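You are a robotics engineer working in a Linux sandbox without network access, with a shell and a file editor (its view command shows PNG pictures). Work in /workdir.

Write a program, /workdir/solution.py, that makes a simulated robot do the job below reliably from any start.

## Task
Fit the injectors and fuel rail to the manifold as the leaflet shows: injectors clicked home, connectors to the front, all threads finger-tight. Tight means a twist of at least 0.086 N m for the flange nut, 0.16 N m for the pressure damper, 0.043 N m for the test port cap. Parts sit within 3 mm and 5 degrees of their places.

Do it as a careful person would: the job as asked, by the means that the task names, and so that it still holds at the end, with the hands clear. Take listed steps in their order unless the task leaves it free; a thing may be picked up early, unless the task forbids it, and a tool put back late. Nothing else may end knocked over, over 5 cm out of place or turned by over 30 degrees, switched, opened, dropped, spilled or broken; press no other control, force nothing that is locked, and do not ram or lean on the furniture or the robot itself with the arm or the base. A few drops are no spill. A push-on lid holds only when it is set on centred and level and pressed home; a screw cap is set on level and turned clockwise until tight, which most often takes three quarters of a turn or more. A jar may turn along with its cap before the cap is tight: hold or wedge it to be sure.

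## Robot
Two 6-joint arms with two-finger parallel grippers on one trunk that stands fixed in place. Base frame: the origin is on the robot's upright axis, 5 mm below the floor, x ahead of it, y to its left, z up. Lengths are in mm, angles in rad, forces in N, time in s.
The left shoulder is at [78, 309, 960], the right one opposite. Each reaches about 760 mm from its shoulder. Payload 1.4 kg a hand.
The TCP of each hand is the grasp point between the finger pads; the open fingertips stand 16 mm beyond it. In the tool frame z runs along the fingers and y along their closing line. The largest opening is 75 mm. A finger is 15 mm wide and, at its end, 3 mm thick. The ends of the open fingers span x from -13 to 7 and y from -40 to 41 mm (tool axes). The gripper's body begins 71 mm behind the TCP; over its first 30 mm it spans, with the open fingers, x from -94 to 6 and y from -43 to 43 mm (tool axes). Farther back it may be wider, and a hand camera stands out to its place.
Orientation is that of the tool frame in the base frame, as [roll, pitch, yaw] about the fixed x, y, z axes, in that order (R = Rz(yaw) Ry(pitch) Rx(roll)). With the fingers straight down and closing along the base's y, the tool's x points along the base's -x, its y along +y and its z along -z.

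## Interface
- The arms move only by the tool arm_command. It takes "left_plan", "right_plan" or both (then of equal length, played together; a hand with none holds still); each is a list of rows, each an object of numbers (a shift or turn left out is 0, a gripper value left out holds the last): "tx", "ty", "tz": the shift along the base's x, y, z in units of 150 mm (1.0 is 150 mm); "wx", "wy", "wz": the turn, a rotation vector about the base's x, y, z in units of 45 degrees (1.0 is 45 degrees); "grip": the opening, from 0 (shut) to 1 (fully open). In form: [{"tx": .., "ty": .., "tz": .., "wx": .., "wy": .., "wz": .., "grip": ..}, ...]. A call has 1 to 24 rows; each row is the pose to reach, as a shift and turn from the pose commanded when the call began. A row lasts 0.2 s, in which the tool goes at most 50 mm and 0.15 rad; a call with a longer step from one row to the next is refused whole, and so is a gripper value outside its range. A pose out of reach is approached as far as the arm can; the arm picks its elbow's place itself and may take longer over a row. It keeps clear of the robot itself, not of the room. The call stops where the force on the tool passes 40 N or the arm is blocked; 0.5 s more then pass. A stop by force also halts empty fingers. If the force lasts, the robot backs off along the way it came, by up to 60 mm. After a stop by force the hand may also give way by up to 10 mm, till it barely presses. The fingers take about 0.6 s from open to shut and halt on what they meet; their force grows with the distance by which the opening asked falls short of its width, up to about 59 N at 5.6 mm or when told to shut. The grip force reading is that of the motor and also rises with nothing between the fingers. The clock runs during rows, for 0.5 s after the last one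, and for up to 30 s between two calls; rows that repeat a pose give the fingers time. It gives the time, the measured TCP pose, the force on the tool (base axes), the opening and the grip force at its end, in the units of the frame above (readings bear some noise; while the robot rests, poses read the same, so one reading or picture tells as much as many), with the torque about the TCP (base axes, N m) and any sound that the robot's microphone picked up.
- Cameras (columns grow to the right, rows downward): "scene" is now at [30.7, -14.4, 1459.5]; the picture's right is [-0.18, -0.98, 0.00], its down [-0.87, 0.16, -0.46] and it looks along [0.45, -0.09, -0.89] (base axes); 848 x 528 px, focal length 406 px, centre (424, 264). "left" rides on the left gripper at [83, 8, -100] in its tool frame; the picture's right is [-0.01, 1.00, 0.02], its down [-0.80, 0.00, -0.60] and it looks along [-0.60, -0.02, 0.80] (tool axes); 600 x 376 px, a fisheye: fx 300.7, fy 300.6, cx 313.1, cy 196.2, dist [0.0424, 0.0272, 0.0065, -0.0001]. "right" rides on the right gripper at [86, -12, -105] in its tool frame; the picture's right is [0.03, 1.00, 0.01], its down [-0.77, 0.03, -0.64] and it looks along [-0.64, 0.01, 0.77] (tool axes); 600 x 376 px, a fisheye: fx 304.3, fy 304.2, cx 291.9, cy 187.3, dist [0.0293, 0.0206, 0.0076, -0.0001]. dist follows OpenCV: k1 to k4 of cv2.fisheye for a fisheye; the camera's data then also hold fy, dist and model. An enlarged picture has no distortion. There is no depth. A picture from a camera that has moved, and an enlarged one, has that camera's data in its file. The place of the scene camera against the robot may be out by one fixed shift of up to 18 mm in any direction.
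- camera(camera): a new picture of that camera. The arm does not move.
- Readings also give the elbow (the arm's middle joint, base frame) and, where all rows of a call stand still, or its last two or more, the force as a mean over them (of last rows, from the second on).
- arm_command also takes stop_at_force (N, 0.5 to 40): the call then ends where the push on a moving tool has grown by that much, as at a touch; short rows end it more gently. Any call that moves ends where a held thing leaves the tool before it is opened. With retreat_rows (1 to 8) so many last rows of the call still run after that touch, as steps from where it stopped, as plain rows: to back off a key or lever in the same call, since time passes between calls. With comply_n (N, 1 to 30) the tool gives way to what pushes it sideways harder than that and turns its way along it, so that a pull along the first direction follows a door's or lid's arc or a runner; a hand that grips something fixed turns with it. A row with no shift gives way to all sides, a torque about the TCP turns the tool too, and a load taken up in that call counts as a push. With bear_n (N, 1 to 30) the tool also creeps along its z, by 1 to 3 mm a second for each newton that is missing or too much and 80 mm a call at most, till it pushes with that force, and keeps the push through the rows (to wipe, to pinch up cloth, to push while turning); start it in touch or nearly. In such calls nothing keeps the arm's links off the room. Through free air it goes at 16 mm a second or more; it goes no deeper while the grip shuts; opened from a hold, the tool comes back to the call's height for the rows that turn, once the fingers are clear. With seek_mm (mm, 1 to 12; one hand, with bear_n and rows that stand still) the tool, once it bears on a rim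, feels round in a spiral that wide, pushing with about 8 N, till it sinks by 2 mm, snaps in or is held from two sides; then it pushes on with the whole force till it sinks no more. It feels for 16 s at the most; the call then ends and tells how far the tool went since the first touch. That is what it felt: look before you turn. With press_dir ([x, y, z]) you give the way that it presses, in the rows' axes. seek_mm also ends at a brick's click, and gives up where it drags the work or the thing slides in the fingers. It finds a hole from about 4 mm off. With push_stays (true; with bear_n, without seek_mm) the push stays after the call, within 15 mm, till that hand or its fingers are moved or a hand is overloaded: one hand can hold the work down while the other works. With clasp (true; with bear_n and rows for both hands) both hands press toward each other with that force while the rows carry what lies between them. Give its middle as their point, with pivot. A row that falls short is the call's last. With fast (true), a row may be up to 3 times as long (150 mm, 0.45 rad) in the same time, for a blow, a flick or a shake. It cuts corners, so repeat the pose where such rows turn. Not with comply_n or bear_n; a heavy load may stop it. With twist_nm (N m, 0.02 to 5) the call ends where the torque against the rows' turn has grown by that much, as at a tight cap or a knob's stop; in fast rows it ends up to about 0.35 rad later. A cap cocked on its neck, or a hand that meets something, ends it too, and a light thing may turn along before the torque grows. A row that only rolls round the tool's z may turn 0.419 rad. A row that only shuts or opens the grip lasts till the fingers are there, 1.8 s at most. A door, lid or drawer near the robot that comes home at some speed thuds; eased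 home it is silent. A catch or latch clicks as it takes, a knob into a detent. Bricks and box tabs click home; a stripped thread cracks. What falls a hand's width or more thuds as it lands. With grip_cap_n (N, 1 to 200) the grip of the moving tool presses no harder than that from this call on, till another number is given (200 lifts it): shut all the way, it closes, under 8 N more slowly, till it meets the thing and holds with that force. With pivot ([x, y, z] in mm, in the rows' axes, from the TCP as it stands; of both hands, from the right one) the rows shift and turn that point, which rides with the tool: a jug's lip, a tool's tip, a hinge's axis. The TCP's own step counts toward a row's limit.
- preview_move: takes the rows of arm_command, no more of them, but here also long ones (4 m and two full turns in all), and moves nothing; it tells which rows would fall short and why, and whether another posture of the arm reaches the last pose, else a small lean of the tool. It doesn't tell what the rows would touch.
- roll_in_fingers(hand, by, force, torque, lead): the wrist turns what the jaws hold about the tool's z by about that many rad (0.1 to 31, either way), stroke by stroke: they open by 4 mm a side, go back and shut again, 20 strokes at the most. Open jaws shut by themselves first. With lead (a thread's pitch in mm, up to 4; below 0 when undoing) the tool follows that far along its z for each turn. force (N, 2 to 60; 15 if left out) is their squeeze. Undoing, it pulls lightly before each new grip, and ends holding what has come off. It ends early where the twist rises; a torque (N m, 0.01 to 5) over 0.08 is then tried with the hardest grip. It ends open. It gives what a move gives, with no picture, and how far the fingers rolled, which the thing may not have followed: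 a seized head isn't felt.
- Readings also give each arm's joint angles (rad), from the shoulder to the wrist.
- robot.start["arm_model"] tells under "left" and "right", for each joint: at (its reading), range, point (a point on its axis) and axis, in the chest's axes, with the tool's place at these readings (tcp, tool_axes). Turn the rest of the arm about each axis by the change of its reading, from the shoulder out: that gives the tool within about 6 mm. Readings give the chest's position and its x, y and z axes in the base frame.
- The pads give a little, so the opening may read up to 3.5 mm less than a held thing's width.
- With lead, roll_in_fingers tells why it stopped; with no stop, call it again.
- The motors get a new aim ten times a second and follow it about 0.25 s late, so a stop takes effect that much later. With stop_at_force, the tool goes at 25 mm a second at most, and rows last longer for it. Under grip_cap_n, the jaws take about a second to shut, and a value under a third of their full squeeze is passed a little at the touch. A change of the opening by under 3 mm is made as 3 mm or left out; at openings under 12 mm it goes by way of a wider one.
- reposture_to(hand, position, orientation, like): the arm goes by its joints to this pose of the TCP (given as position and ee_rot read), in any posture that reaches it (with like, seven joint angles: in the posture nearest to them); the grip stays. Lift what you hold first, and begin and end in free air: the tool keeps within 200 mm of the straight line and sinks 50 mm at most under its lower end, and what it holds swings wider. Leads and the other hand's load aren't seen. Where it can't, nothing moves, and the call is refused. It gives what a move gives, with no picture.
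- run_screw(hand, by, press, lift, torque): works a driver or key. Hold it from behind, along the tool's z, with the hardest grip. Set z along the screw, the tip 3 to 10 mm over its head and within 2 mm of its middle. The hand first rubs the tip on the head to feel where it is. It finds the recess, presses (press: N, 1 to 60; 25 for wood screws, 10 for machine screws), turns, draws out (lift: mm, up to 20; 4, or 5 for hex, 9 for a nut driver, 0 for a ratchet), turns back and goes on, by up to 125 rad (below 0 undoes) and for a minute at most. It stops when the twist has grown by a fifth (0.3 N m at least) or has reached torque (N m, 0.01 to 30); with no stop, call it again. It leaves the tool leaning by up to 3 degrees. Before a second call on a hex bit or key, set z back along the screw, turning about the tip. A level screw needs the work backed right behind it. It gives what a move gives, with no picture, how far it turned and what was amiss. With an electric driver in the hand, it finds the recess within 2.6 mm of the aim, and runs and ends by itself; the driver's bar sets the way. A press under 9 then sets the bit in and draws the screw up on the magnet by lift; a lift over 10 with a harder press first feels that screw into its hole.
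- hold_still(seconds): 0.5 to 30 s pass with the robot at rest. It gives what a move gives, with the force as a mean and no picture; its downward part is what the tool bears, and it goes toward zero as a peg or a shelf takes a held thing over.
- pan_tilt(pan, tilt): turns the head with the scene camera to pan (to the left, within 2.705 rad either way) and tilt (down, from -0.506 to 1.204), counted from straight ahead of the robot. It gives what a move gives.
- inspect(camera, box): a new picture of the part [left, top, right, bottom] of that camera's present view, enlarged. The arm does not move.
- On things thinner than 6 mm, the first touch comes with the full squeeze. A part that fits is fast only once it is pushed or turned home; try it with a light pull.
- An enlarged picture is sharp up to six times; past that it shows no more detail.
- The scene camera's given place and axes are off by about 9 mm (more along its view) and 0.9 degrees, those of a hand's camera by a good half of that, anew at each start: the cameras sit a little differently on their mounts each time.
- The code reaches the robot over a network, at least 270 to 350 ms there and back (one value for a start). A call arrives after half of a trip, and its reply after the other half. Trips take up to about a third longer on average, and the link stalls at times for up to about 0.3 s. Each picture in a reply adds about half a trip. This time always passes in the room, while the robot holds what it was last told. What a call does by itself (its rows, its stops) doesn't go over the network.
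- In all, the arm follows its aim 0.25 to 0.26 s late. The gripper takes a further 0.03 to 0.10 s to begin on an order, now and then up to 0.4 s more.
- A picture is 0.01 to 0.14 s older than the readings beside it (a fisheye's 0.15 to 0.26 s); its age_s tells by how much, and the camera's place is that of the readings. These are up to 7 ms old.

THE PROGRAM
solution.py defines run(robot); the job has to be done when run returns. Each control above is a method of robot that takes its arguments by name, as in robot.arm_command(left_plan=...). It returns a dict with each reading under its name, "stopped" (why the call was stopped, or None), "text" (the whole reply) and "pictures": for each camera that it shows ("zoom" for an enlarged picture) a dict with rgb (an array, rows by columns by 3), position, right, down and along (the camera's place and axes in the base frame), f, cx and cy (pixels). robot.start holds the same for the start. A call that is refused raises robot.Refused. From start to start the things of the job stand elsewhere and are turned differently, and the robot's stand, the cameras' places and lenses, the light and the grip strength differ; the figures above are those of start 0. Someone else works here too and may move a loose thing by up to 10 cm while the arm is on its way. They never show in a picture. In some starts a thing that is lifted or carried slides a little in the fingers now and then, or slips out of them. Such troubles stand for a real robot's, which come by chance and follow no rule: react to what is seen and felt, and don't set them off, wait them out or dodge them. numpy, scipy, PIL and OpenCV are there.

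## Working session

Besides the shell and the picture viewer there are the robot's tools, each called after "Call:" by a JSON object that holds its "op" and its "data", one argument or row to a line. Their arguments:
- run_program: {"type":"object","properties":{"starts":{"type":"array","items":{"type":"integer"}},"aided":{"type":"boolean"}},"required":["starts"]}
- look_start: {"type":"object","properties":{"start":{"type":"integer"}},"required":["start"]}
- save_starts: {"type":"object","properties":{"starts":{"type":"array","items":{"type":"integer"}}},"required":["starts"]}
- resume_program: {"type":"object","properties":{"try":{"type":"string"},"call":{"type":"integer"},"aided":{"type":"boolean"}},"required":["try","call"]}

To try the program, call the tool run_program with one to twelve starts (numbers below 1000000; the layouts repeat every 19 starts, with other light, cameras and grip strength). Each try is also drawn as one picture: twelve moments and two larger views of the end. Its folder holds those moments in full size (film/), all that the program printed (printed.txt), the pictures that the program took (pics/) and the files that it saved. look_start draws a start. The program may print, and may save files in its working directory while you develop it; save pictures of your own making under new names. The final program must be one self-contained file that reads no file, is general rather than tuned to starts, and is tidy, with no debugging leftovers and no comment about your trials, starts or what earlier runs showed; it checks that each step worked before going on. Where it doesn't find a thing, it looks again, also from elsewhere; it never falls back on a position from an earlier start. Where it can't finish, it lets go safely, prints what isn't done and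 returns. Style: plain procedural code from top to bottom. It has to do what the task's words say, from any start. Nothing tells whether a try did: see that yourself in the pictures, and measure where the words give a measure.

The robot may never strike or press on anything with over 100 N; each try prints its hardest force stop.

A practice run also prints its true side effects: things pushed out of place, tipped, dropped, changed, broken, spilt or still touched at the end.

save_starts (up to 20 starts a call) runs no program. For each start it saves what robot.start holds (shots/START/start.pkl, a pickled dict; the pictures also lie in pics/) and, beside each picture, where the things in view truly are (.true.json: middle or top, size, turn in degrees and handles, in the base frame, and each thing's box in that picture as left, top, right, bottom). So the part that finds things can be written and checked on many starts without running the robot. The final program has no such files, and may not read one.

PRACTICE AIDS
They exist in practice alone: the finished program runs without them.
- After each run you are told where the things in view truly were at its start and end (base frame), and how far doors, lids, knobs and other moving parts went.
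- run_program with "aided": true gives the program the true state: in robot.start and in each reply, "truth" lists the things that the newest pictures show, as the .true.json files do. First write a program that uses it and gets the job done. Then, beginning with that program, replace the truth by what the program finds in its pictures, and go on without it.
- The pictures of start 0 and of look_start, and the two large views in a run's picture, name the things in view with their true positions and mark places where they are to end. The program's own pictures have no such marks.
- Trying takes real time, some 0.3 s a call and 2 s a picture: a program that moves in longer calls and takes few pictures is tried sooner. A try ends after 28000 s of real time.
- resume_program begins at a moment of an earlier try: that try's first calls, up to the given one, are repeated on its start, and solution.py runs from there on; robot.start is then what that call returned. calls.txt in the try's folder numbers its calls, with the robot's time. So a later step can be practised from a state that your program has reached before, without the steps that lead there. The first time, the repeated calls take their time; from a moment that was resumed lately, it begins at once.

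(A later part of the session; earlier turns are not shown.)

```bash
cd /workdir && cat src/65_find* src/90_run*
```

```text
# ---------------------------------------------------------------- finding things

# The colour of each kind and its spread: red less green, blue less green and brightness, as logarithms.
OPPONENTS = np.array([[1, -1, 0], [0, -1, 1], [1 / 3, 1 / 3, 1 / 3]])
COLOURS = {'injector': ((0.52, -0.52, 4.2), (0.13, 0.2, 0.3)), 'damper': ((0.19, -0.82, 4.5), (0.1, 0.2, 0.35)),
           'cap': ((-0.3, 0.37, 4.25), (0.2, 0.13, 0.4)), 'spacer': ((0.35, -0.32, 3.9), (0.1, 0.12, 0.28)),
           'seal': ((0.03, -0.08, 3.7), (0.08, 0.08, 0.2)), 'nut': ((0.04, -0.1, 4.4), (0.08, 0.08, 0.35))}
BENCH_EDGE = -201
PLAN = np.stack(np.meshgrid(np.arange(BENCH_EDGE + 6, 330, 3.0), np.arange(-591, 592, 3.0), [0.0], indexing='ij'), -1)[:, :, 0]


def grid_of_frames(xs, ys, yaws):
    x, y, yaw = (v.ravel() for v in np.meshgrid(xs, ys, yaws))
    return frame(np.c_[x, y, 0 * x], rz(yaw))


def means_under(pic, image, frames, points):
    """The mean of an image under the points, for each of the frames that carry them."""
    u, v = np.clip(project(pic, apply(frames, points).reshape(-1, 3)).round(), 0, np.array(image.shape[::-1]) - 1).astype(int).T
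    return image[v, u].reshape(len(frames), -1).mean(1)


def plate_guesses(pic):
    """The likeliest poses of the manifold, from its blue plate, in a picture whose pose is given in the base frame."""
    red, blue, _ = np.moveaxis(tones(pic) @ OPPONENTS.T, -1, 0)
    blueness = cv2.GaussianBlur(np.clip(4 * (blue - red - 0.1), 0, 1), (0, 0), 2.5)
    frames = raised(grid_of_frames(np.arange(200, 700, 12), np.arange(-480, 481, 16), np.arange(-64, 65, 4) * DEG), W.x[2])
    rim = [(-24, y, 7) for y in range(-180, 181, 40)] + [(x, y, 7) for x in (0, 35, 70) for y in (-184, 184)] + [(72, y, 7) for y in (-88, 0, 88)]
    around = [(-60, y, 0) for y in (-150, 0, 150)] + [(x, y, 0) for x in (-24, 70) for y in (-225, 225)] + [(15, y, 18) for y in (-110, 0, 110)]
    frames = frames[np.argsort(means_under(pic, blueness, frames, around) - means_under(pic, blueness, frames, rim))]
    for _ in range(3):
        yield frames[0]
        frames = frames[norm(frames[:, :3, 3] - frames[0, :3, 3], axis=1) > 40]


def find_manifold():
    """Finds the bench frame with the scene camera, which turns about if it has to."""
    for pan in (None, -0.6, 0.6):
        if pan is not None:
            command('pan_tilt', pan=pan, tilt=1.0)
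        W.lenses['scene'] = snap('scene')
        W.head = stated_pose(W.lenses['scene'])
        for guess in plate_guesses({**W.lenses['scene'], 'T': W.head}):
            W.x[:4] = *guess[:3, 3], heading(guess[:3, 0])
            if learn(lambda x: eye('scene', x), MANIFOLD, snap('scene', np.array([10, 30, 30.0]), 340), MIDDLE, robot_solids(), 0.4):
                return
    raise Trouble('the manifold is not to be seen')


def find_leaflet(pic):
    """The pose of the leaflet, from its white margin against the bench."""
    white = tones(pic).min(2)
    sheet = frame(UP * 4, ry(-np.pi / 3))
    T = frame((240, 0, 0))
    for x, y, yaw, insets in ((8, 14, 2.5, (5, 13)), (1.5, 2, 0.5, (3, 7))):
        frames = T @ grid_of_frames(np.arange(-14, 15) * x, np.arange(-16, 17) * y, np.arange(-9, 10) * yaw * DEG)
        margin, beyond = ([p for d in np.multiply(insets, side) for p in [(d, y, 0) for y in np.linspace(-190, 190, 8)]
                           + [(x, s * (210 - d), 0) for x in (20, 60, 100, 140) for s in (-1, 1)]] for side in (1, -1))
        T = frames[np.argmax(means_under(pic, white, frames @ sheet, margin) - means_under(pic, white, frames @ sheet, beyond))]
    return T


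def robot_solids():
    """Rough solids around the trunk and both arms."""
    cube = np.array([(x, y, z) for x in (-1, 1) for y in (-1, 1) for z in (-1, 1)])
    clouds = [(42, 0, 873) + cube * (112, 415, 20)]
    for hand in SIDE:
        chain = [shoulder(hand) - UP * 60, shoulder(hand), W.reading[hand + '_elbow'], *apply(read_pose(hand), [(-44, 0, -220), (-20, 0, -30)])]
        clouds += [np.r_[a + 50 * cube, b + 50 * cube] for a, b in zip(chain, chain[1:])]
    return [hull(apply(inv(bench()), cloud)) for cloud in clouds]


def body_points(kind, T):
    radius, height = SIZES[kind]
    a = np.arange(40) * 2.4
    return apply(T, np.c_[0.7 * radius * np.cos(a), 0.7 * radius * np.sin(a), np.linspace(0.15, 0.95, 40) * height])


def rests(kind, fallen, propped):
    """The ways that a part can stand, lie if it may have fallen, and lean if it may be propped: its axes, and the spread of its turns about them."""
    lean, spin = (4, 16) if kind == 'injector' else (0.3, SPIN[kind])
    lean, slant = (12, 12) if propped else (lean, 7)
    ways = [(rz(yaw * DEG), (lean, lean, spin)) for yaw in {'injector': range(0, 360, 60), 'nut': (0, 30)}.get(kind, [0])]
    if fallen or kind == 'injector':
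        tilts = (40, 75, 105, 140) if propped else {'nut': [106], 'damper': [76, 101]}.get(kind, [90])
        rolls = (83, 150, 210, 277) if kind == 'injector' else [30]
        ways += [(rz(k * np.pi / 6) @ ry(tilt * DEG) @ rz(roll * DEG), (slant, slant, spin)) for k in range(12) for tilt in tilts for roll in rolls]
        ways += [(rx(np.pi), (lean, lean, spin))] * (kind in THREADS)
    return ways


def peaks(P, score, least):
    """The points of a grid at which a score peaks, the best first."""
    high = (score >= cv2.dilate(score, np.ones((11, 11)))) & (score > least)
    return P[high][np.argsort(-score[high])][:5]


def spots(kind, pic, solids):
    """Points over the bench where a picture has a kind's colour and edges that run all ways."""
    radius, height = SIZES[kind]
    P = PLAN + UP * min(0.8 * height, 30)
    uv = project(pic, P.reshape(-1, 3)).reshape(*P.shape[:2], 2)
    seen = shows(pic, P.reshape(-1, 3), solids).reshape(P.shape[:2])
    like = np.exp(-0.5 * (((lookup(tones(pic), uv) @ OPPONENTS.T - COLOURS[kind][0]) / COLOURS[kind][1]) ** 2).sum(-1))
    edges = lookup(cv2.GaussianBlur(np.maximum(np.dstack(edge_maps(pic, 1)[::2]) - 0.02, 0), (0, 0), 3), uv)
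    near = cv2.GaussianBlur(np.dstack([seen, like, edges]) * seen[..., None], (0, 0), radius / 4)
    return peaks(P, np.sqrt(near[..., 1] * near[..., 2:].min(-1) / (near[..., 0] + 0.05)), 0.045)


def overview():
    """A picture of the manifold and all around it, with both arms out of the way."""
    for hand in SIDE:
        park(hand)
    return {**snap('scene', np.array([-20, 0, 20.0]), 460), 'robot': robot_solids()}


def changes(P):
    """How much the last overview differs, at a grid of points, from the one before a part got lost."""
    now, before = (lookup(tones(view), project({**view, 'T': W.after['T']}, P.reshape(-1, 3)).reshape(*P.shape[:2], 2)) - np.median(tones(view))
                   for view in (W.after, W.before))
    return shows(W.after, P.reshape(-1, 3), W.after['robot'], 8).reshape(P.shape[:2]) * np.clip(norm(now - before, axis=2) - 0.2, 0, 1)


def as_before(P):
    """Whether the overviews show that nothing has come to lie at some points."""
    seen = shows(W.after, P, W.after['robot'] + scenery(), 8)
    return seen.mean() > 0.6 and changes(P[seen][None]).max() < 0.05


def changed_spots(kind):
    """Points on the bench, or on what stands there, where the overview has changed as if a part of a kind lay there."""
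    least, most = sorted(np.multiply(SIZES[kind], (1, 0.5)))
    changed, eye = changes(PLAN + UP * least), W.after['T'][:3, 3]
    for spot in peaks(PLAN + UP * least, np.sqrt(cv2.GaussianBlur(changed, (0, 0), 0.8)) * cv2.GaussianBlur(changed, (0, 0), most / 5), 0.008):
        line = spot + np.outer(np.arange(0, 200, 1.5), unit(eye - spot))
        yield line[np.argmax(~hidden(line + unit(eye - spot) * least, eye, scenery()) & vacant(line, 0.8 * least))]


def changed_bars():
    """The middles and yaws of those bars, as long as the rail, along which the overview has changed the most; by the manifold at several heights."""
    changed, yaws, eye = np.sqrt(changes(PLAN + UP * 25)), np.arange(-90, 90, 2) * DEG, W.after['T'][:3, 3]
    offsets = np.stack(np.meshgrid(*[np.arange(-210, 211, 3)] * 2, [0], indexing='ij'), -1)[:, :, 0]
    scores = []
    for yaw in yaws:
        across, along, _ = np.moveaxis(abs(offsets @ rz(yaw)), -1, 0)
        scores.append(cv2.filter2D(changed, -1, np.exp(-(across / 12) ** 2) * (1.0 * (along < 165) - 0.5 * (along < 210))))
    bars = peaks(np.dstack([PLAN + UP * 25, yaws[np.argmax(scores, axis=0)]]), np.max(scores, axis=0), -1)[:3]
    return [bar + np.r_[nearer * unit(eye - bar[:3]), 0] for bar in bars for nearer in ((0, 60, 90, 120) if bar[0] > 0 and abs(bar[1]) < 250 else [0])]


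def fit_rail(pic, bars, solids):
    """The best fit of the rail along one of some bars. Its fittings, more than its long edges, tell which way round and up it lies."""
    def fitted(T, tries):
        middle, axes = apply(T, UP * 24.5), rz(heading(T[:3, 1]) - np.pi / 2)
        whole = search(SHAPES['rail'], T, [pic], loose((6, 12, 8), (2.5, 10, 1.5), axes) / tries ** 0.3, middle, solids, tries)
        fit = search(FITTINGS, whole.T, [pic], loose((0.7, 12, 0.7), (0.2, 3, 0.2), axes), middle, solids, tries)
        fit.quality = 0.7 * fit.quality + 0.3 * whole.quality
        return fit

    turns = (rz(np.array([0, np.pi]))[:, None] @ ry(np.arange(12) * np.pi / 6)).reshape(-1, 3, 3)
    fits = [fitted(frame(middle - R @ UP * 24.5, R), 1) for *middle, yaw in bars for R in rz(yaw) @ turns]
    return max((fitted(fit.T, 3) for fit in sorted(fits, key=merit)[-4:]), key=merit)


def merit(fit):
    return fit.quality * fit.count ** 0.3


def identify(kind, pic, spot, solids, fallen):
    """The best fit of a part of a kind in line with a spot, with its score and the share of the part that is in view."""
    shape, (radius, height), eye = SHAPES[kind], SIZES[kind], pic['T'][:3, 3]
    propped, solids = fallen and not vacant(spot, max(radius, height / 2)), in_line(solids, eye, spot, radius + height)
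    fits = []
    for R, turns in rests(kind, fallen, propped):
        middle = R @ UP * 0.58 * height
        level = middle[2] - (shape['edges'][:, 0] @ R[2]).min()
        point = spot + (eye - spot) * (max(level, propped * spot[2]) - spot[2]) / (eye[2] - spot[2])
        prior = loose((radius / 2, radius / 2, 3 if propped else 0.7), 0) + loose(0, turns, R)
        fits.append((search(shape, frame(point - middle, R), [pic], prior, point, solids, 1), prior, point))
    fits.sort(key=lambda entry: -merit(entry[0]))
    fit = max((search(shape, fit.T, [pic], prior * 0.7, point, solids, 2) for fit, prior, point in fits[:3]), key=merit)
    P = body_points(kind, fit.T)
    seen = shows(pic, P, solids)
    fit.kind, fit.share, fit.score, fit.middle = kind, seen.mean(), 0, P.mean(0)
    coloured = P[16:26][seen[16:26]] if kind == 'injector' else P[seen]
    bolt = kind == 'nut' and norm(RACK_BOLTS - fit.middle[:2], axis=1).min() < 12
    if len(coloured) and fit.count > 15 and vacant(fit.middle, 1.5) and not bolt:
        colour = OPPONENTS @ np.median(lookup(tones(pic), project(pic, coloured)[None])[0], axis=0)
        fit.score = fit.quality - 0.01 * (((colour - COLOURS[kind][0]) / COLOURS[kind][1]) ** 2).sum()
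    DEBUG('identify', fit, pic)
    return fit


def vacant(P, margin=4):
    """Whether a point, or each of many, is over the bench with so much room around it."""
    return (P[..., 0] > BENCH_EDGE) & np.all([(P @ planes[:, :3].T + planes[:, 3]).max(-1) > margin for planes, _, _ in scenery() + STAND], axis=0)


def missing(kind=None):
    return [part for part in W.parts if part.T is None and kind in (None, part.kind) and all(part is not held for held in W.held.values())]


def search_holders(pic, own):
    """Places the missing parts that stand in the rack or on the rail's stand; own are the robot's solids, which hide things."""
    for kind, place in [('rail', RAIL_STAND)] + [('injector', (x, y, 5)) for x, y in RACK_HOLES]:
        if missing(kind) and all(part.T is None or norm(part.T[:3, 3] - place) > 10 for part in W.parts):
            fit = fit_kind(kind, frame(place), pic, loose((2, 2, 0.7), (1, 1, SPIN[kind])), place + UP * 12, own + scenery(), 2)
            if fit.quality > 0.42 and fit.count > 100:
                missing(kind)[0].T = fit.T


def search_picture(pic, own, fallen):
    """Places the missing parts that a picture plainly shows, and gives the fits that need a closer look."""
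    leads = []
    for kind in COLOURS:
        for spot in spots(kind, pic, own + scenery()) if missing(kind) else []:
            if missing(kind) and vacant(spot):
                fit = identify(kind, pic, spot, own + scenery(), fallen)
                if fit.score > 0.46 and fit.share > 0.7 and fit.T[2, 2] > 0.99 and kind != 'injector':
                    missing(kind)[0].T = fit.T
                elif fit.score > 0.34:
                    leads.append(fit)
    return leads


def next_patch(cells, near):
    """The cells to look at next: a picture's worth, from the one closest to the point near."""
    first = cells[norm(cells - near, axis=1).argmin()]
    middle = cells[norm(cells - first, axis=1) < 190].mean(0)
    return first, cells[norm(cells - middle, axis=1) < max(140, norm(first - middle) + 1)]


def close_fit(kind, T, fallen):
    """The score and the pose of the best fit of a part of a kind, in a close look at where it may be."""
    hand, middle = face(body_points(kind, T)), body_points(kind, T).mean(0)
    if not hand:
        return 0, T
    if kind == 'rail':
        fit = fit_rail(snap(hand), [(*apply(T, UP * 24.5), heading(T[:3, 1]) - np.pi / 2)], own_hand(hand) + scenery())
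        return (fit.quality - 0.05) * (fit.count > 50), fit.T
    fit = identify(kind, snap(hand, middle, 70 + SIZES[kind][1]), middle, blockers(hand) + scenery(), fallen)
    return fit.score * (fit.share > 0.4), fit.T


def look_closely(part, leads, fallen=True, least=0.36):
    """Has close looks at the poses where a missing part may be, and places it if it is at one of them."""
    best = least, None
    for T in leads:
        if best[0] < 0.47:
            best = max(best, close_fit(part.kind, T, fallen), key=lambda entry: entry[0])
    part.T = best[1]


def search_changes(part):
    """Looks for a lost part wherever the bench has changed."""
    W.after = overview()
    if part.kind == 'rail':
        leads = [fit_rail(W.after, changed_bars(), W.after['robot'] + scenery()).T]
    else:
        leads = [frame(spot - UP * SIZES[part.kind][1] / 2) for spot in changed_spots(part.kind)]
    look_closely(part, leads[:1] + leads)


def follow_lead(part, lead, fallen):
    """Has a close look at a fit; but a part that has fallen, away from its last place, cannot be where nothing has changed."""
    strayed = W.after and part.lost_at is not None and norm(lead.middle - part.lost_at) > 30
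    if not (strayed and lean_of(lead.T) > 8 and as_before(body_points(part.kind, lead.T))):
        look_closely(part, [lead.T], fallen, 0.43 if fallen and part.kind != 'injector' else 0.36)


def survey(near, fallen=False):
    """Looks for the missing parts, from near a point outward: with the scene camera, then with the hands' where that does not see."""
    for hand in SIDE:
        park(hand)
    for point in ((-100, 20, 30), (20, 245, 40)):
        if missing('rail') or missing('injector'):
            search_holders(snap('scene', np.array(point), 260), robot_solids())
    cells = PLAN[3::8, ::8].reshape(-1, 3) + UP * 8
    reached = np.min([norm((apply(bench(), cells) - shoulder(hand))[:, :2], axis=1) for hand in SIDE], axis=0) < 750
    cells = cells[reached & (clearance(np.zeros((1, 4)), frame(cells), FIXED) > 6)]
    in_view = shows({**W.lenses['scene'], 'T': eye('scene')}, cells, robot_solids() + scenery(), 12)
    leads = []
    for by_hand, cells in ((False, cells[in_view]), (True, cells[~in_view]), (True, cells[in_view])):
        for _ in range(16):
            while by_hand and leads:
                lead = leads.pop(np.argmax([lead.score for lead in leads]))
                if missing(lead.kind) and vacant(lead.middle):
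                    follow_lead(missing(lead.kind)[0], lead, fallen)
            if not missing() or not len(cells):
                break
            first, patch = next_patch(cells, near)
            camera = face(patch) if by_hand else 'scene'
            cells = cells[norm(cells - first, axis=1) > 40]
            if camera:
                pic, own = snap(camera, patch.mean(0), 300), own_hand(camera) if by_hand else robot_solids()
                leads += search_picture(pic, own, fallen)
                cells = cells[~shows(pic, cells, own + scenery(), 20)]


def undertake(step, *arguments):
    """Insists on a step in which a part may get lost, with a picture of how things were before it."""
    if W.before is None or not missing():
        W.before, W.after = insist(overview), None
    return insist(step, *arguments)


def clear_away():
    """Leaves both hands empty and folded away."""
    for hand in SIDE:
        try:
            insist(park, hand)
        except Trouble:
            print(f'The {hand} arm could not be folded away.')


def run(robot):
    to_do = list(JOB)
    try:
        get_ready(robot)
        for kind, goal in JOB:
            if len(to_do) == len(JOB) - len(BOSSES):
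                for part in W.parts:
                    if part.kind not in ('seal', 'injector', 'rail'):
                        undertake(fetch_early, part, dict(JOB)[part.kind])
            part = undertake(fit_part, kind, goal)
            if kind in THREADS:
                insist(tighten, part, goal)
            to_do.pop(0)
            DEBUG('done', len(JOB) - len(to_do))
    except Trouble as trouble:
        print('Giving up:', trouble)
    clear_away()
    print('Not fitted: ' + ', '.join(kind for kind, _ in to_do) if to_do else 'All parts are fitted.')
```

```bash
cd /workdir && cat src/10_head* src/70_plan*
```

```text
"""Fits the seals, injectors, spacers, fuel rail, nuts, cap and damper to the manifold.

Lengths are in mm. Places are given in the bench frame: its origin is on the bench under the middle
of the row of bosses, x points to the back of the manifold, y to the left and z up.
"""
from types import SimpleNamespace

import cv2
import numpy as np
from numpy.linalg import inv, norm
from scipy.sparse import csr_matrix
from scipy.sparse.csgraph import dijkstra
from scipy.spatial import ConvexHull, KDTree
from scipy.spatial.transform import Rotation

DEG = np.pi / 180
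UP = np.array([0, 0, 1.0])
SIDE = {'left': 1, 'right': -1}
W = SimpleNamespace()  # all that the program knows of the robot and the bench


class Trouble(Exception):
    """A step that did not work."""


# ---------------------------------------------------------------- frames

def unit(v):
    v = np.asarray(v, float)
    return v / (norm(v, axis=-1, keepdims=True) + 1e-12)


def about(axis, angle):
    """The turn about a coordinate axis by an angle, or by each of an array of angles."""
    i, j = (axis + 1) % 3, (axis + 2) % 3
    R = np.zeros(np.shape(angle) + (3, 3))
    R[..., axis, axis] = 1
    R[..., i, i] = R[..., j, j] = np.cos(angle)
    R[..., j, i] = np.sin(angle)
    R[..., i, j] = -R[..., j, i]
    return R


def rx(angle):
    return about(0, angle)


def ry(angle):
    return about(1, angle)


def rz(angle):
    return about(2, angle)


def frame(p=(0, 0, 0), R=np.eye(3)):
    T = np.zeros(np.broadcast_shapes(np.shape(p)[:-1], np.shape(R)[:-2]) + (4, 4))
    T[..., :3, :3], T[..., :3, 3], T[..., 3, 3] = R, p, 1
    return T


def apply(T, P):
    """Points carried by a frame, or by each of an array of frames."""
    P = np.asarray(P, float)
    return P @ np.swapaxes(T[..., :3, :3], -1, -2) + (T[..., :3, 3] if P.ndim == 1 else T[..., None, :3, 3])


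def twist(x, pivot=np.zeros(3)):
    """The motion that shifts pivot by x[:3] and turns about it by x[3:]."""
    R = Rotation.from_rotvec(x[3:]).as_matrix()
    return frame(pivot + np.asarray(x[:3]) - R @ pivot, R)


def untwist(T, pivot=np.zeros(3)):
    return np.r_[apply(T, pivot) - pivot, Rotation.from_matrix(T[:3, :3]).as_rotvec()]


def gap(A, B):
    """Shift and turn that take frame A to frame B."""
    return untwist(B @ inv(A), A[:3, 3])


def raised(T, height):
    return frame(UP * height) @ T


def withdrawn(T, by):
    """A tool's frame, moved in the plane between its fingers, halfway between up and back along them."""
    return frame(unit(UP - T[..., :3, 2] - T[..., 2:3, 1] * T[..., :3, 1]) * by) @ T


def lean_of(T):
    return np.arccos(np.clip(T[2, 2], -1, 1)) / DEG


def wrap(angle, period=2 * np.pi):
    return (angle + period / 2) % period - period / 2


def heading(v):
    return np.arctan2(v[1], v[0])


# ---------------------------------------------------------------- choosing grips

AZIMUTHS = np.arange(36) * 10 * DEG
WAYS = rz(AZIMUTHS)[:, :, 0]
TILTS = np.r_[-44:-30:6, -24:16:8, 16:65:4] * DEG
TOOL_AXES = rz(AZIMUTHS) @ ry(-TILTS)[:, None] @ DOWN
# The holds of each kind: how far up the part the fingertips end, how far from the fingers' flat edge its axis runs,
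# the opening to come with, and what the hold costs.
HOLDS = {'seal': [(5, 4.5, 33, 0), (6, 4, 28, 0.4)],
         'injector': [(55.5, 4.5, 27, 0), (55.5, 4.5, 21, 0.3)],
         'spacer': [(11, 4.5, 30, 0), (16, 4, 25, 0.4)],
         'nut': [(3.6, 4.5, 27, 0), (3.6, 4, 23, 0.4)],
         'cap': [(5.5, 4.5, 26, 0), (8, 4, 21, 0.4)],
         'damper': [(17, 4.5, 51, 0), (25, 4, 44, 0.6)],
         'rail': [(18, 4.5 + y, width, (y / 40) ** 2 + price) for y in range(-50, 51, 10) for width, price in ((36, 0), (29, 0.4))]}
GRIPPED = {'seal': (14, 23), 'injector': (10.5, 14.7), 'spacer': (16.3, 19.5), 'nut': (11, 15.2), 'cap': (12.5, 15.5), 'damper': (32.5, 40),
           'rail': (19, 23.5)}  # the openings at which a part is properly held
FORCES = {'seal': 45, 'injector': 200, 'spacer': 40, 'nut': 40, 'cap': 40, 'damper': 200, 'rail': 200}
# What an azimuth costs: a nut is best held by its flats, an injector with its connector toward the camera, the rail only across.
BY_AZIMUTH = {'nut': np.resize([0, 0.5, 1.5, 2.5, 1.5, 0.5], 36), 'injector': np.clip(0.3 + np.cos(AZIMUTHS), 0, 1),
              'rail': np.where(np.arange(36) % 18 == 9, 0, np.inf)}
HOVER = {'seal': 8, 'injector': 23, 'spacer': 45, 'rail': 20, 'nut': 14, 'cap': 13, 'damper': 14}  # how far over its place a part is lined up
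THREADS = {'nut': (1.25, 0.15), 'cap': (1.0, 0.11), 'damper': (1.5, 0.22)}  # pitch, and the twist that tells of the seat
# Where along its axis a part can be pinched, and its radius there.
WAISTS = {'seal': [(3, 11), (9, 11)], 'injector': [(27, 10.6), (60, 7)], 'spacer': [(3, 9.4), (12.5, 9.4), (22, 9.4)], 'nut': [(1.5, 8.6), (8, 7.4)],
          'cap': [(3, 7.4), (13, 7.4)], 'damper': [(5, 11.9), (22, 19.6), (32, 19)], 'rail': [(24.5, 11)]}
OPEN_BENCH = grid_of_frames((-150, -100, -50, 5, 60), np.arange(-440, 441, 40), [0])


def grips(kind):
    """The tool's frames in a part's frame, by hold, tilt and azimuth."""
    frames = np.array([frame(-TOOL_AXES @ (7 - edge, 0, PAD[2]), TOOL_AXES) for _, edge, _, _ in HOLDS[kind]])
    frames[..., 2, 3] += np.array(HOLDS[kind])[:, :1, None] - apply(frames, [(7, 0, 16), (-3, 0, 16)])[..., 2].min(-1)
    return frames


def pose_costs(T, kind, width, things, lift, least=-1.5):
    """For each hand, the cost of the poses T, which it comes to from above and lifts straight up from, with at least so much room."""
    ways = [(T, width), (raised(T, lift), width), (withdrawn(T, 14), width), (withdrawn(T, 35), width), (T, min(width, GRIPPED[kind][0] + 2))]
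    lean, tilt = np.arcsin(np.clip(T[..., 2, 1], -1, 1)), np.arccos(np.clip(-T[..., 2, 2], -1, 1))
    cost = np.array([np.max([strain(hand, way) for way, _ in ways[:4]], axis=0) + (0 if hand in W.hands else np.inf) for hand in SIDE])
    most = 1.4 if kind == 'rail' else 0.5
    cost += np.where(abs(lean) < most, 2 * (lean / most) ** 2 + tilt ** 2 + (tilt > 0.93), np.inf)
    for way, opened in ways if things is not None else []:
        reached, room = (cost < np.inf).any(0), np.zeros(cost.shape)
        room[:, reached] = clearance(hand_points(opened), way[reached], things)
        for k, hand in enumerate(SIDE):
            room[k, reached] = np.minimum(room[k, reached], clearance(WRIST, wrist_frame(hand, way[reached]), things))
        cost += np.where(room > least, np.maximum(0, 1 - room / 4) ** 2 / 2 + np.maximum(0, -room), np.inf)
    return cost


def grip_costs(kind, T, things, lift=25):
    """The costs of holding a part at T among things, by hand, hold, tilt and azimuth."""
    extra = BY_AZIMUTH.get(kind, np.zeros(36))
    cost = np.zeros((2, len(HOLDS[kind])) + TOOL_AXES.shape[:2]) + extra
    for k, (G, (_, _, width, price)) in enumerate(zip(grips(kind), HOLDS[kind])):
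        cost[:, k][..., extra < np.inf] += pose_costs(T @ G[:, extra < np.inf], kind, width, things, lift) + price
    return cost


def stroke_costs(kind, seat, things):
    """The costs of clockwise strokes of a third and of half a turn, by the grip that they begin with."""
    cost = grip_costs(kind, seat, things, 22) - BY_AZIMUTH.get(kind, 0)
    return np.array([np.max([np.roll(cost, k, -1) for k in range(steps + 1)], axis=0) + 18 / steps - 1 for steps in (12, 18)])


def goal_costs(kind, goal, things):
    """The costs of the grips with which a part is fitted."""
    return stroke_costs(kind, goal, things).min(0) if kind in THREADS else grip_costs(kind, goal, things, max(22, HOVER[kind] + 10))


def best_carry(part, source, target, place, onward):
    """The cheapest grip that suits both ends of a carry; onward is the further cost of each turn about its axis that the part may arrive with."""
    total = np.array([source + np.roll(target, -turn, -1) + onward[turn] for turn in range(36)])
    turn, hand, hold, tilt, azimuth = np.unravel_index(total.argmin(), total.shape)
    return SimpleNamespace(part=part, cost=total.min(), hand=list(SIDE)[hand], grip=grips(part.kind)[hold, tilt, azimuth],
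                           width=HOLDS[part.kind][hold][2], place=place @ frame(R=rz(AZIMUTHS[turn])), final=False, pinch=False, nudged=None)


def resting_places(part, things):
    """Where a part can be put down, to be taken again with another grip."""
    if part.kind == 'rail':
        return [frame(RAIL_STAND)]
    if part.kind == 'injector':
        places = [(x, y, 5) for x, y in RACK_HOLES] + [(0, y, INJECTOR_HOME + 1) for y in BOSSES]
        others = [other.T[:3, 3] for other in W.parts if other.kind == 'injector' and other is not part and other.T is not None]
        return [frame(place) for place in places if all(norm(other - place) > 20 for other in others)]
    return list(OPEN_BENCH[room_beside(part.kind, OPEN_BENCH, things) > 18])


def room_beside(kind, T, things):
    """The room that things and the edge leave a part on the bench, at each of the poses T."""
    posts = np.array(POSTS[kind])[:, :4]
    inward = apply(T, posts[:, :3])[..., 0].min(-1) - BENCH_EDGE - 10
    return np.minimum(inward, clearance(posts, frame(UP * 60, np.diag([1, 1, 0])) @ T, things + (0, 0, 0, 0, 0, 60)))


def free_turns(kind, place, things):
    """No cost for each turn about its axis with which a part has room at a place, an infinite one for the others."""
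    if kind != 'injector':
        return np.where((AZIMUTHS == 0) | (kind != 'rail'), 0, np.inf)
    return np.where(clearance(np.array([(22, 0, 47, 9.0)]), place @ frame(R=rz(AZIMUTHS)), things) > 2, 0, np.inf)


def shunning(part, T):
    """The further cost of the poses T for being like those in which a part has been tried in vain."""
    return sum(2 * (np.einsum('...ij,ij', T[..., :3, :3], tried[:3, :3]) > 2.8) for tried in part.shunned)


def plan_carry(part, goal, target, straight=True):
    """The first carry of the cheapest way of a part to its goal, where its grips cost target: straight there, or by a resting place."""
    kind, things = part.kind, obstacles([part])
    source = grip_costs(kind, part.T, things)
    cramped = on_bench(part) and source.min() > grip_costs(kind, part.T, things[:0]).min() + 2
    source += shunning(part, part.T @ grips(kind))
    keeps_turn = kind in ('injector', 'rail') or nearly_at(kind, part.T, goal)
    turns = wrap(AZIMUTHS - heading((inv(goal) @ squared(kind, part.T, goal))[:3, 0]))
    arrival = np.where(straight & (abs(turns) < (5.1 * DEG if keeps_turn else np.inf)), 0, np.inf)
    best = best_carry(part, source, target, goal, arrival)
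    best.final = True
    ending = target if kind == 'injector' else target.min(-1, keepdims=True)

    def by_way_of(place, among):
        there = grip_costs(kind, place, among)
        onward = np.array([(np.roll(there, -turn, -1) + ending).min() for turn in range(36)])
        return best_carry(part, source, there, place, np.minimum(onward, 12) + 1.5 + free_turns(kind, place, things))

    if best.cost > source.min() + target.min() + 1.8:
        for least, place in sorted(((by_way_of(place, None).cost, place) for place in resting_places(part, things)), key=lambda entry: entry[0])[:14]:
            if least + 0.2 < best.cost:
                best = min(best, by_way_of(place, things), key=lambda carry: carry.cost)
    best.cramped = cramped
    return best


def best_pinches(part, things, waist, tilts):
    """Each hand's cheapest pinch of a part at a waist, with its tilt in a range; the hand may lean sideways too."""
    point, width, square = apply(part.T, UP * waist[0]), 2 * waist[1] + 7, part.kind == 'rail'
    lean = 0.9 if square else 0.49
    low, high = np.array([(-np.pi, -lean, tilts[0], 2, 3), (np.pi, lean, tilts[1], 6, 9)])  # azimuth, lean, tilt, and the bite from edge and tip
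    X = W.random.uniform(low, high, (20000, 5))
    for scatter in (0.04, 0.02, 0.01, 0):
        T = frame(point, rz(X[:, 0]) @ rx(X[:, 1]) @ ry(-X[:, 2]) @ DOWN) @ frame(np.c_[X[:, 3] - 7, 0 * X[:, 3], X[:, 4] - 16])
        closing = abs(T[:, :3, 1] @ part.T[:3, :3])
        across = np.flatnonzero(closing[:, ::2].max(1) > 0.995 if square else closing[:, 2] < (1 if part.T[2, 2] > 0.9 else 0.12))[:2000]
        X, T = X[across], T[across]
        fingers = apply(inv(part.T) @ T, hand_points(width)[:330 if square else 120, :3])
        own = np.min([(fingers @ planes[:, :3].T + planes[:, 3]).max(-1).min(-1) for planes, _, _ in SHAPES[part.kind]['solids']], axis=0)
        cost = pose_costs(T, part.kind, width, things, 25, -8) + 5 / X[:, 3] + 10 / X[:, 4] + np.maximum(0, 2 - own) + shunning(part, T)
        kept = X[np.argsort(cost)[:, :10].ravel()]
        X = np.r_[kept, np.clip(np.repeat(kept, 30, 0) + W.random.normal(size=(600, 5)) * scatter * (3, 2, 2, 30, 40), low, high)]
    return [SimpleNamespace(part=part, cost=costs.min(), hand=hand, grip=inv(part.T) @ T[costs.argmin()], width=width, final=False, pinch=True, nudged=None)
            for hand, costs in zip(SIDE, cost) if costs.min() < np.inf]


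def landings(carry, things, hinge, leans):
    """Random poses on the open bench for a pinched part, rolled about a hinge to each of some leans (or not, for nan), and their costs."""
    part, hinge = carry.part, unit(hinge * (1, 1, 0))
    rolls = np.nan_to_num(leans * DEG - np.arctan2(np.cross(UP, part.T[:3, 2]) @ hinge, part.T[2, 2]))
    R = rz(W.random.choice(AZIMUTHS, len(leans))) @ Rotation.from_rotvec(np.outer(rolls, hinge)).as_matrix() @ part.T[:3, :3]
    poses = grounded(part.kind, W.random.choice(OPEN_BENCH, len(leans)) @ frame(-R[:, :, 2] * SIZES[part.kind][1] / 2, R))
    cost = pose_costs(poses @ carry.grip, part.kind, carry.width, things, 25, -4)[list(SIDE).index(carry.hand)]
    return poses, cost + np.where(room_beside(part.kind, poses, things) > 18, norm(poses[:, :3, 3] - part.T[:3, 3], axis=1) / 300, np.inf)


def land_round(carry, things):
    """Gives the pinch of a round part the place where it ends, with the part rolled toward upright if that can be done."""
    part, lean = carry.part, lean_of(carry.part.T)
    leans = W.random.choice([np.nan] * 2 + ([] if lean < 20 or part.kind == 'injector' else [0, 0, 12, -12, 24, -24, 90, -90, 105, -105]), 1500)
    poses, cost = landings(carry, things, (part.T @ carry.grip)[:3, 1], leans)
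    leans = abs(np.nan_to_num(leans, nan=lean))
    cost += np.minimum(leans, 30) / 8 + (leans > 20) * np.maximum(0, -poses[:, 0, 3] / 50)
    onward = leans / 9 * (leans > 30)
    for k in np.flatnonzero((abs(leans - 80) < 50) & (cost < cost.min() + 2.5))[:30]:
        onward[k] = min(onward[k], 2 + grip_costs(part.kind, poses[k], things).min())
    carry.place, carry.cost = poses[np.argmin(cost + onward)], carry.cost + np.min(cost + onward)
    return carry


def land_rail(carry, things, target):
    """Gives the pinch of the rail the place where it ends: about upright or, from upside down, on its side. Its grips at its goal cost target."""
    leans = W.random.choice([0, 12, -12, -22] + [-120] * int(lean_of(carry.part.T) > 135), 8000)
    poses, cost = landings(carry, things, carry.part.T[:3, 1], leans)
    cost, onward = cost + abs(leans) / 8, 12 - poses[:, 1, 1]
    for k in np.argsort(cost)[:30]:
        onward[k] = min(onward[k], 1 + (grip_costs('rail', poses[k] @ frame(R=ry(-leans[k] * DEG)), None) + target).min())
    carry.place, carry.cost = poses[np.argmin(cost + onward)], carry.cost + np.min(cost + onward)
    return carry


def plan_shifts(part, target):
    """The carries that take a part by a pinch from a cramped place, or from a pose that no proper grip suits."""
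    things, waists, upward = obstacles([part]), WAISTS[part.kind], part.T[2, 2]
    if part.kind == 'rail':
        return [land_rail(carry, things, target) for tilts in ((-0.3, 0.1), (0, 0.3), (0.2, 0.6)) for carry in best_pinches(part, things, waists[0], tilts)]
    return [land_round(carry, things)
            for waist in (waists[-1:] if upward > 0.9 else waists[:1] if upward < -0.9 else waists)
            for tilts in ([(-0.8, 1.1)] if upward > 0.9 or part.kind == 'injector' else [(-0.8, -0.5), (-0.5, 0.85), (0.85, 1.1)])
            for carry in best_pinches(part, things, waist, tilts)]


def slides(part, shifts, things, slack):
    """Whether a part has about as much room as it needs, or as it has now, after each of some shifts across the bench."""
    return room_beside(part.kind, frame(shifts) @ part.T, things) > min(0, room_beside(part.kind, part.T, things)) - slack


def way_out(part):
    """The point, straight across the bench from a cramped part, that is the least trouble to push it to and take it from."""
    things, here, shifts = obstacles([part]), middle_of(part) * (1, 1, 0), np.arange(20, 201, 20)[:, None, None] * WAYS
    like, best = part.kind if lean_of(part.T) < 20 else 'seal', (np.inf, here)
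    for end in here + shifts[np.logical_and.accumulate(slides(part, shifts, things, 1))]:
        far = norm(end - here) / 40
        if far + grip_costs(like, frame(end), None).min() < best[0] and pushes(part, end, 0.6):
            best = min(best, (far + grip_costs(like, frame(end), things).min(), end), key=lambda entry: entry[0])
    return best[1]


def pushes(part, end, least=0.3):
    """The poses at which an injector begins and ends each of the pushes that take a part toward a point, the straightest first."""
    things, middle, P = obstacles([part]), middle_of(part), apply(part.T, SHAPES[part.kind]['edges'][:, 0])
    aim, behind = WAYS @ unit((end - middle) * (1, 1, 0)), (WAYS @ (middle - P).T).max(1, keepdims=True) + 8
    starts = frame(np.r_[middle[:2], max(0.85 * middle[2], P[:, 2].max() - 16)] - WAYS * behind)
    free = (clearance(np.array([(0, 0, 3, 5), (0, 0, 30, 13.0)]), starts, things) > 0) & slides(part, 25 * WAYS, things, 3)
    return [(starts[k], frame(30 * WAYS[k]) @ starts[k]) for k in np.argsort(-aim) if free[k] and aim[k] > least]


def plan_nudges(part):
    """The carries of an injector whose nozzle, reaching deeper than the fingers do, is to push a part out of a corner."""
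    things, end = obstacles([part]), way_out(part)
    pushers = [other for other in W.parts if other.kind == 'injector' and other is not part and other.T is not None and not other.home]
    for start, stop in pushes(part, end)[:3]:
        target, turns = (np.maximum(costs('injector', start, things), costs('injector', stop, things)) for costs in (grip_costs, free_turns))
        last = grip_costs('injector', frame((end - middle_of(part)) * (1, 1, 0)) @ start, things).min(-1, keepdims=True)
        for pusher in pushers:
            carry = best_carry(pusher, grip_costs('injector', pusher.T, obstacles([pusher])), np.maximum(target, last), start, turns + 4)
            carry.nudged, carry.end = part, end
            yield carry


def plan_next(parts, goal, straight):
    """The next carry that takes one of some parts, those on the left first, toward a goal or, unless it is to go there straight, into the open."""
    def cheapest(carries):
        return min(carries, key=lambda carry: carry.cost)

    there = [part for part in parts if norm(part.T[:2, 3] - goal[:2, 3]) < 25]
    target = goal_costs(parts[0].kind, goal, obstacles(parts))
    carry = min((plan_carry(part, goal, target, straight) for part in there or parts), key=lambda carry: carry.cost - carry.part.T[1, 3] / 100)
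    part = carry.part
    if carry.cramped or carry.cost > 12:
        carry = cheapest([carry, *plan_shifts(part, target)])
    if on_bench(part) and part.kind != 'rail' and carry.cost > (12 if lean_of(part.T) < 20 else 18):
        carry = cheapest([carry, *plan_nudges(part)])
    DEBUG('carry', carry)
    if carry.cost > 35:
        raise Trouble(f'there is no grip for the {part.kind}')
    return carry
```

```bash
cd /workdir && cat src/80_handle*
```

```text
# ---------------------------------------------------------------- handling a part

def lose(part, where, why, fallen=True):
    part.T, part.lost_at, part.fallen = None, where, fallen
    raise Trouble(f'the {part.kind} {why}')


def in_sight(hand, part, T):
    return shares_seen(hand, T[None], body_points(part.kind, part.T), scenery(at=middle_of(part)), 1)[0] > 0.45


def look_again(carry):
    """Has a fresh look at a part before it is taken. Tells whether it still stands as the carry was planned for."""
    part, hand, planned = carry.part, carry.hand, carry.part.T @ carry.grip
    if in_sight(hand, part, withdrawn(planned, 35)):
        travel(hand, withdrawn(planned, 35), carry.width)
        take_bearings(hand, middle_of(part))
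    else:
        hand = face(body_points(part.kind, part.T), [hand]) or face(body_points(part.kind, part.T))
    lean = 5 if lean_of(part.T) > 4 else 0.4 if on_bench(part) else 1.5
    if hand and not locate(hand, part, (5, 5, 0.7), lean):
        lose(part, middle_of(part), 'is no longer where it was', lean_of(part.T) > 20)
    change = gap(planned, part.T @ carry.grip)
    before, now = room_for(carry.hand, hand_points(carry.width), np.array([planned, part.T @ carry.grip]), obstacles([part]))
    return norm(change[:3]) < 7 and norm(change[3:]) < 6 * DEG and now > min(before - 1.2, 2) and strain(carry.hand, part.T @ carry.grip) < np.inf


def check_grip(hand):
    part = W.held[hand]
    if opening(hand) < part.width - 4:
        W.held[hand] = None
        lose(part, apply(tool(hand), PAD), 'is not between the fingers')


def bear(hand, force, way=0, **options):
    """Pushes down with a force, or pulls up with one below zero, after a free way of up to so many mm."""
    for _ in range(4):
        before = tool(hand)[2, 3]
        command('arm_command', **{hand + '_plan': [row(np.zeros(6))] * int(5 + way / 2.6)}, bear_n=abs(force), press_dir=[0, 0, -np.sign(force).item()], **options)
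        DEBUG('tell', hand, f'bear {force} {options}')
        sunk = before - tool(hand)[2, 3]
        way -= sunk
        if way < 1 or sunk < 1 or push(hand)[2] > force - 1:
            break
    if W.held[hand]:
        check_grip(hand)


def press(hand, force):
    """Presses straight down, harder and harder up to a force or a click, and lets up. Each joint is asked for as much more as it yields."""
    start, part = read_pose(hand), W.held[hand]
    aim = first = joints(hand)
    here, *near = apply(forward(hand, first + 1e-5 * np.eye(7, 6, -1))[0], PAD)[:, 2]
    yielding = (near - here) / 1e-5 / STIFFNESS
    for _ in range(18):
        more, moved_by = min(3, force - push(hand)[2]), gap(start, read_pose(hand))
        if more < 0.5 or norm(moved_by[:3]) > 35 or norm(moved_by[3:]) > 6 * DEG or (part and part.clicked):
            break
        before, aim = aim, np.clip(aim - more * yielding, *JOINT_RANGE.T)
        if not follow(hand, np.linspace(before, aim, 4)[1:], before):
            return
        DEBUG('tell', hand, 'press')
    follow(hand, np.linspace(aim, first, 9)[1:], aim)
    DEBUG('tell', hand, 'let up')


def tip_height(T, width):
    return apply(T, hand_points(width)[:, :3])[:, 2].min()


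def feel_bench(hand):
    """Learns how high a hand is by setting its fingertips on the bench."""
    free = push(hand)[2]
    bear(hand, 4, 9)
    error, drift, up = tip_height(tool(hand), opening(hand)) + 1.5, drift_of(hand)[:3], tool(hand)[2, :3]
    DEBUG('feel', hand, error, push(hand)[2] - free)
    if abs(error) < 6:
        W.x[drift] -= 0.7 * up * error


def take_hold(carry):
    """Goes down around a part and shuts the hand on it."""
    part, hand = carry.part, carry.hand
    T = part.T @ carry.grip
    if norm(gap(tool(hand), withdrawn(T, 35))[:3]) > 15 or abs(opening(hand) - carry.width) > 3:
        travel(hand, withdrawn(T, 35), carry.width)
        take_bearings(hand, middle_of(part))
    there = glide(hand, withdrawn(T, 12), 2) and glide(hand, T, 1)
    sunk = obstacles([part]) + (0, 0, 0, 0, 0, tip_height(T, carry.width))
    if there and part.kind in LOW and on_bench(part) and not carry.pinch and room_for(hand, hand_points(carry.width), T, sunk) > 0.5:
        feel_bench(hand)
        there = glide(hand, T, 0.8)
    if there and in_sight(hand, part, T) and locate(hand, part, (2.5, 2.5, 0.25), 1, 0.25) and norm(gap(tool(hand), part.T @ carry.grip)[:3]) > 1.5:
        there = glide(hand, frame((part.T @ carry.grip)[:3, 3], T[:3, :3]), 0.8)
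    if not there:
        glide(hand, withdrawn(T, 35), 5)
        raise Trouble(f'the hand was stopped short of the {part.kind}')
    set_jaws(hand, 0, 25 if carry.pinch and part.kind != 'rail' else FORCES[part.kind])
    DEBUG('tell', hand, 'shut')
    least, most = (carry.width - 14, carry.width) if carry.pinch else GRIPPED[part.kind]
    if not least < opening(hand) < most:
        set_jaws(hand, carry.width)
        glide(hand, withdrawn(T, 35), 5)
        raise Trouble(f'the fingers did not get a proper hold of the {part.kind}')
    part.in_hand = inv(tool(hand)) @ part.T
    if not carry.pinch:  # the jaws set it square and centre it
        axis = part.in_hand[:3, 2]
        part.in_hand = twist(np.r_[0, 0, 0, np.cross(axis, unit(axis * (1, 0, 1)))], PAD) @ part.in_hand
        part.in_hand[1, 3] = 0
    part.T, part.gripped, part.width, part.carry, W.held[hand] = None, part.in_hand, opening(hand), carry, part


def lift(hand, height):
    free = glide(hand, raised(tool(hand), height), 5)
    check_grip(hand)
    if not free:
        raise Trouble(f'the {W.held[hand].kind} does not come up')
    W.held[hand].clicked = False


def draw_clear(hand):
    """Takes the held part out sideways from under anything that overhangs it."""
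    shifts = grid_of_frames(range(-40, 41, 8), range(-40, 41, 8), [0])
    room = room_for(hand, carried_points(hand, opening(hand)), shifts @ tool(hand), obstacles())
    shift = shifts[np.argmax(np.minimum(room, 3) - norm(shifts[:, :3, 3], axis=1) / 20)]
    if shift[:3, 3].any():
        glide(hand, shift @ tool(hand), 3)


def squared(kind, T, place):
    """A part's pose at a place; a round one keeps the turn that it has at T."""
    return place if kind in ('injector', 'rail') else frame(place[:3, 3], rz(heading(T[:3, 0])))


def sits_at(kind, T, place, mm, degrees, over=0):
    """Whether a part at T is within so many mm and degrees of a place, or of a point up to so far over it."""
    error = gap(squared(kind, T, place), T)
    error[2] -= np.clip(error[2], 0, over)
    return norm(error[:3]) < mm and norm(error[3:]) < degrees * DEG


def nearly_at(kind, T, place):
    return sits_at(kind, T, place, 3, 25, HOVER[kind] - 3)


def line_up(hand, place):
    """Brings the held part upright over a place, by sight, coming down a little with each correction."""
    part = W.held[hand]
    for k in range(7):
        check_grip(hand)
        take_bearings(hand, place[:3, 3])
        if not locate_in_hand(hand) and part.kind != 'seal':
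            raise Trouble(f'the {part.kind} sits badly in the fingers')
        wanted = raised(squared(part.kind, held_pose(hand), place), HOVER[part.kind])
        error = gap(held_pose(hand), wanted)
        DEBUG('hover', error)
        if norm(error[:2]) < 0.6 + 0.2 * k and abs(error[2]) < 8 and norm(error[3:]) < (0.35 if part.kind == 'rail' else 1.1) * (1 + k / 6) * DEG:
            return
        if norm(error[3:]) > 25 * DEG or not glide(hand, raised(wanted, max(0, 5 - 2.5 * k)) @ inv(part.in_hand), 0.7):
            break
    lift(hand, 15)
    raise Trouble(f'the {part.kind} could not be lined up')


def lower(hand, place):
    """Lowers the held part to a place, and feels for the way in if it stops short. Tells whether it is down."""
    kind = W.held[hand].kind
    force = 10 if kind == 'rail' else 5
    bear(hand, force, max(0, held_pose(hand)[2, 3] - place[2, 3]))
    for short in (0, 1.2) if kind == 'seal' else (1.8,):
        if held_pose(hand)[2, 3] > place[2, 3] + short and place[2, 3] > 0:
            bear(hand, force + 1, seek_mm=3)
    return place[2, 3] == 0 or held_pose(hand)[2, 3] < place[2, 3] + 2.5


def stroke(hand, start, seat, angle, rise=0.0, step=0.13, **options):
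    """Turns a hand from the pose start about the upright through a seat. Tells whether nothing stopped it."""
    shares = np.linspace(0, 1, int(np.ceil(abs(angle) / step - 0.2)) + 1)[1:]
    return follow(hand, [joints_for(hand, twist(np.r_[0, 0, rise, 0, 0, angle] * share, seat[:3, 3]) @ start) for share in shares], **options)


def start_thread(hand, seat):
    """Sets the held part on its thread and gives it a first turn. Tells whether it holds against a light pull."""
    bear(hand, 4, max(0, held_pose(hand)[2, 3] - seat[2, 3]))
    if held_pose(hand)[2, 3] > seat[2, 3] + HOVER[W.held[hand].kind] - 5.5:
        bear(hand, 4, seek_mm=2)
    start = frame((seat - held_pose(hand))[:3, 3] * (1, 1, 0)) @ tool(hand)
    stroke(hand, start, seat, -120 * DEG, bear_n=3, press_dir=[0, 0, -1])
    DEBUG('tell', hand, 'first stroke')
    before = tool(hand)
    bear(hand, -3)
    if tool(hand)[2, 3] < before[2, 3] + 2.5:
        return True
    glide(hand, raised(before, 12), 3)
    stroke(hand, tool(hand), seat, wrap(heading(start[:3, 1]) - heading(before[:3, 1])))
    return False


def set_down(hand, place, threaded=False):
    """Takes the held part to a place; one that is nearly there is only set straight."""
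    part, settle = W.held[hand], start_thread if threaded else lower
    if nearly_at(part.kind, held_pose(hand), place):
        straight = raised(squared(part.kind, held_pose(hand), place), held_pose(hand)[2, 3] - place[2, 3])
        if glide(hand, straight @ inv(part.in_hand), 1) and settle(hand, place):
            return
    lift(hand, 25)
    if part.kind == 'rail':
        draw_clear(hand)
    travel(hand, raised(place @ inv(part.in_hand), HOVER[part.kind] + 10))
    if part.carry.pinch:
        glide(hand, raised(place @ inv(part.in_hand), 10))
        bear(hand, 3, 14)
        return
    for _ in range(3):
        line_up(hand, place)
        if settle(hand, place):
            return
        lift(hand, place[2, 3] + HOVER[part.kind] + 10 - held_pose(hand)[2, 3])
    raise Trouble(f'the {part.kind} does not go into its place')


def let_go(hand, place):
    """Opens a hand, draws it up and sees how the part stands."""
    part, T = W.held[hand], held_pose(hand)
    if part.kind != 'seal':
        bear(hand, 1)
    W.held[hand] = None
    set_jaws(hand, part.carry.width)
    if opening(hand) < part.carry.width - 5:  # the fingertips are caught beside the part
        set_jaws(hand, opening(hand) - 1)
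        glide(hand, raised(tool(hand), 4))
        set_jaws(hand, part.carry.width)
    if part.carry.pinch:
        glide(hand, withdrawn(tool(hand), 30), 4)
        find_again(part, place)
    else:
        part.T = raised(squared(part.kind, T, place), max(0, T[2, 3] - place[2, 3]) * (place[2, 3] > 0))
        glide(hand, raised(part.T @ inv(part.in_hand), 22), 4)
        look_over(hand, part)


def find_again(part, T):
    """Looks for a part that has been left at about T, any way up."""
    part.T = None
    look_closely(part, [T, T])
    if part.T is None:
        lose(part, middle_of(part, T), 'is not where it was left')


def look_over(hand, part):
    take_bearings(hand, middle_of(part))
    mm, lean = ((4, 4, 0.7), 0.4 if lean_of(part.T) < 20 else 5) if on_bench(part) else (2, 5 if part.kind == 'seal' else 2)
    if not locate(hand, part, mm, lean, 0.5):
        lose(part, middle_of(part), 'did not stay where it was put')
    DEBUG('check', part)


def put_aside(hand):
    """Puts the held part down at a resting place near by."""
    part, things = W.held[hand], obstacles()
    place = part.carry.place
    if not part.carry.pinch:
        places = resting_places(part, things)
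        poses = np.array(places)[:, None] @ frame(R=rz(AZIMUTHS))
        cost = pose_costs(poses @ inv(part.in_hand), part.kind, part.carry.width, things, HOVER[part.kind] + 10, -3)[list(SIDE).index(hand)]
        cost += [free_turns(part.kind, place, things) for place in places] + norm(poses[..., :3, 3] - tool(hand)[:3, 3], axis=-1) / 300
        cost += 3 * (norm(poses[..., :2, 3] - place[:2, 3], axis=-1) < 5)
        if cost.min() == np.inf:
            raise Trouble(f'there is nowhere to put the {part.kind}')
        place = poses[np.unravel_index(cost.argmin(), cost.shape)]
    set_down(hand, place)
    let_go(hand, place)


def next_push(carry):
    """The poses at which the held injector begins and ends its next push."""
    things, options = obstacles([carry.nudged]), np.reshape(pushes(carry.nudged, carry.end), (-1, 1, 2, 4, 4))
    poses = options @ frame(R=rz(AZIMUTHS))[:, None]
    cost = pose_costs(poses @ inv(carry.part.in_hand), 'injector', 14, things, 33, -3)[list(SIDE).index(carry.hand)].max(-1)
    cost += np.reshape([0.4 * k + free_turns('injector', start, things) + free_turns('injector', end, things) for k, (start, end) in enumerate(options[:, 0])], cost.shape)
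    if not np.any(cost < np.inf):
        raise Trouble(f'the {carry.nudged.kind} cannot be pushed on')
    return poses[np.unravel_index(cost.argmin(), cost.shape)]


def nudge(carry):
    """Pushes a part out of its corner, bit by bit, with the held injector, and puts the injector back."""
    hand, pusher, part = carry.hand, carry.part, carry.nudged
    lift(hand, 25)
    for _ in range(12):
        start, end = next_push(carry)
        travel(hand, raised(start @ inv(pusher.in_hand), 33))
        line_up(hand, start)
        if glide(hand, start @ inv(pusher.in_hand), 1):
            follow(hand, [joints_for(hand, (start + share * (end - start)) @ inv(pusher.in_hand)) for share in np.linspace(0, 1, 12)[1:]])
            DEBUG('tell', hand, 'nudged')
        lift(hand, 33)
        find_again(part, frame(0.8 * (end - start)[:3, 3]) @ part.T)
        if norm(middle_of(part)[:2] - carry.end[:2]) < 15:
            break
    put_aside(hand)


def lay_down(hand):
    """Lays the held part on the open bench, whichever way up it is."""
    part, T = W.held[hand], tool(hand)
    points = carried_points(hand, opening(hand))
    poses = OPEN_BENCH[:, None] @ frame(R=rz(AZIMUTHS)) @ frame(UP * (15 + T[2, 3] - apply(T, points[:, :3])[:, 2].min()), T[:3, :3])
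    cost = strain(hand, poses) - room_for(hand, points, poses, obstacles())
    travel(hand, poses[np.unravel_index(cost.argmin(), cost.shape)])
    bear(hand, 3, 25)
    set_jaws(hand, opening(hand) + 14)
    W.held[hand] = None
    glide(hand, withdrawn(tool(hand), 35), 5)
    lose(part, apply(tool(hand), PAD), 'had to be laid down')
```

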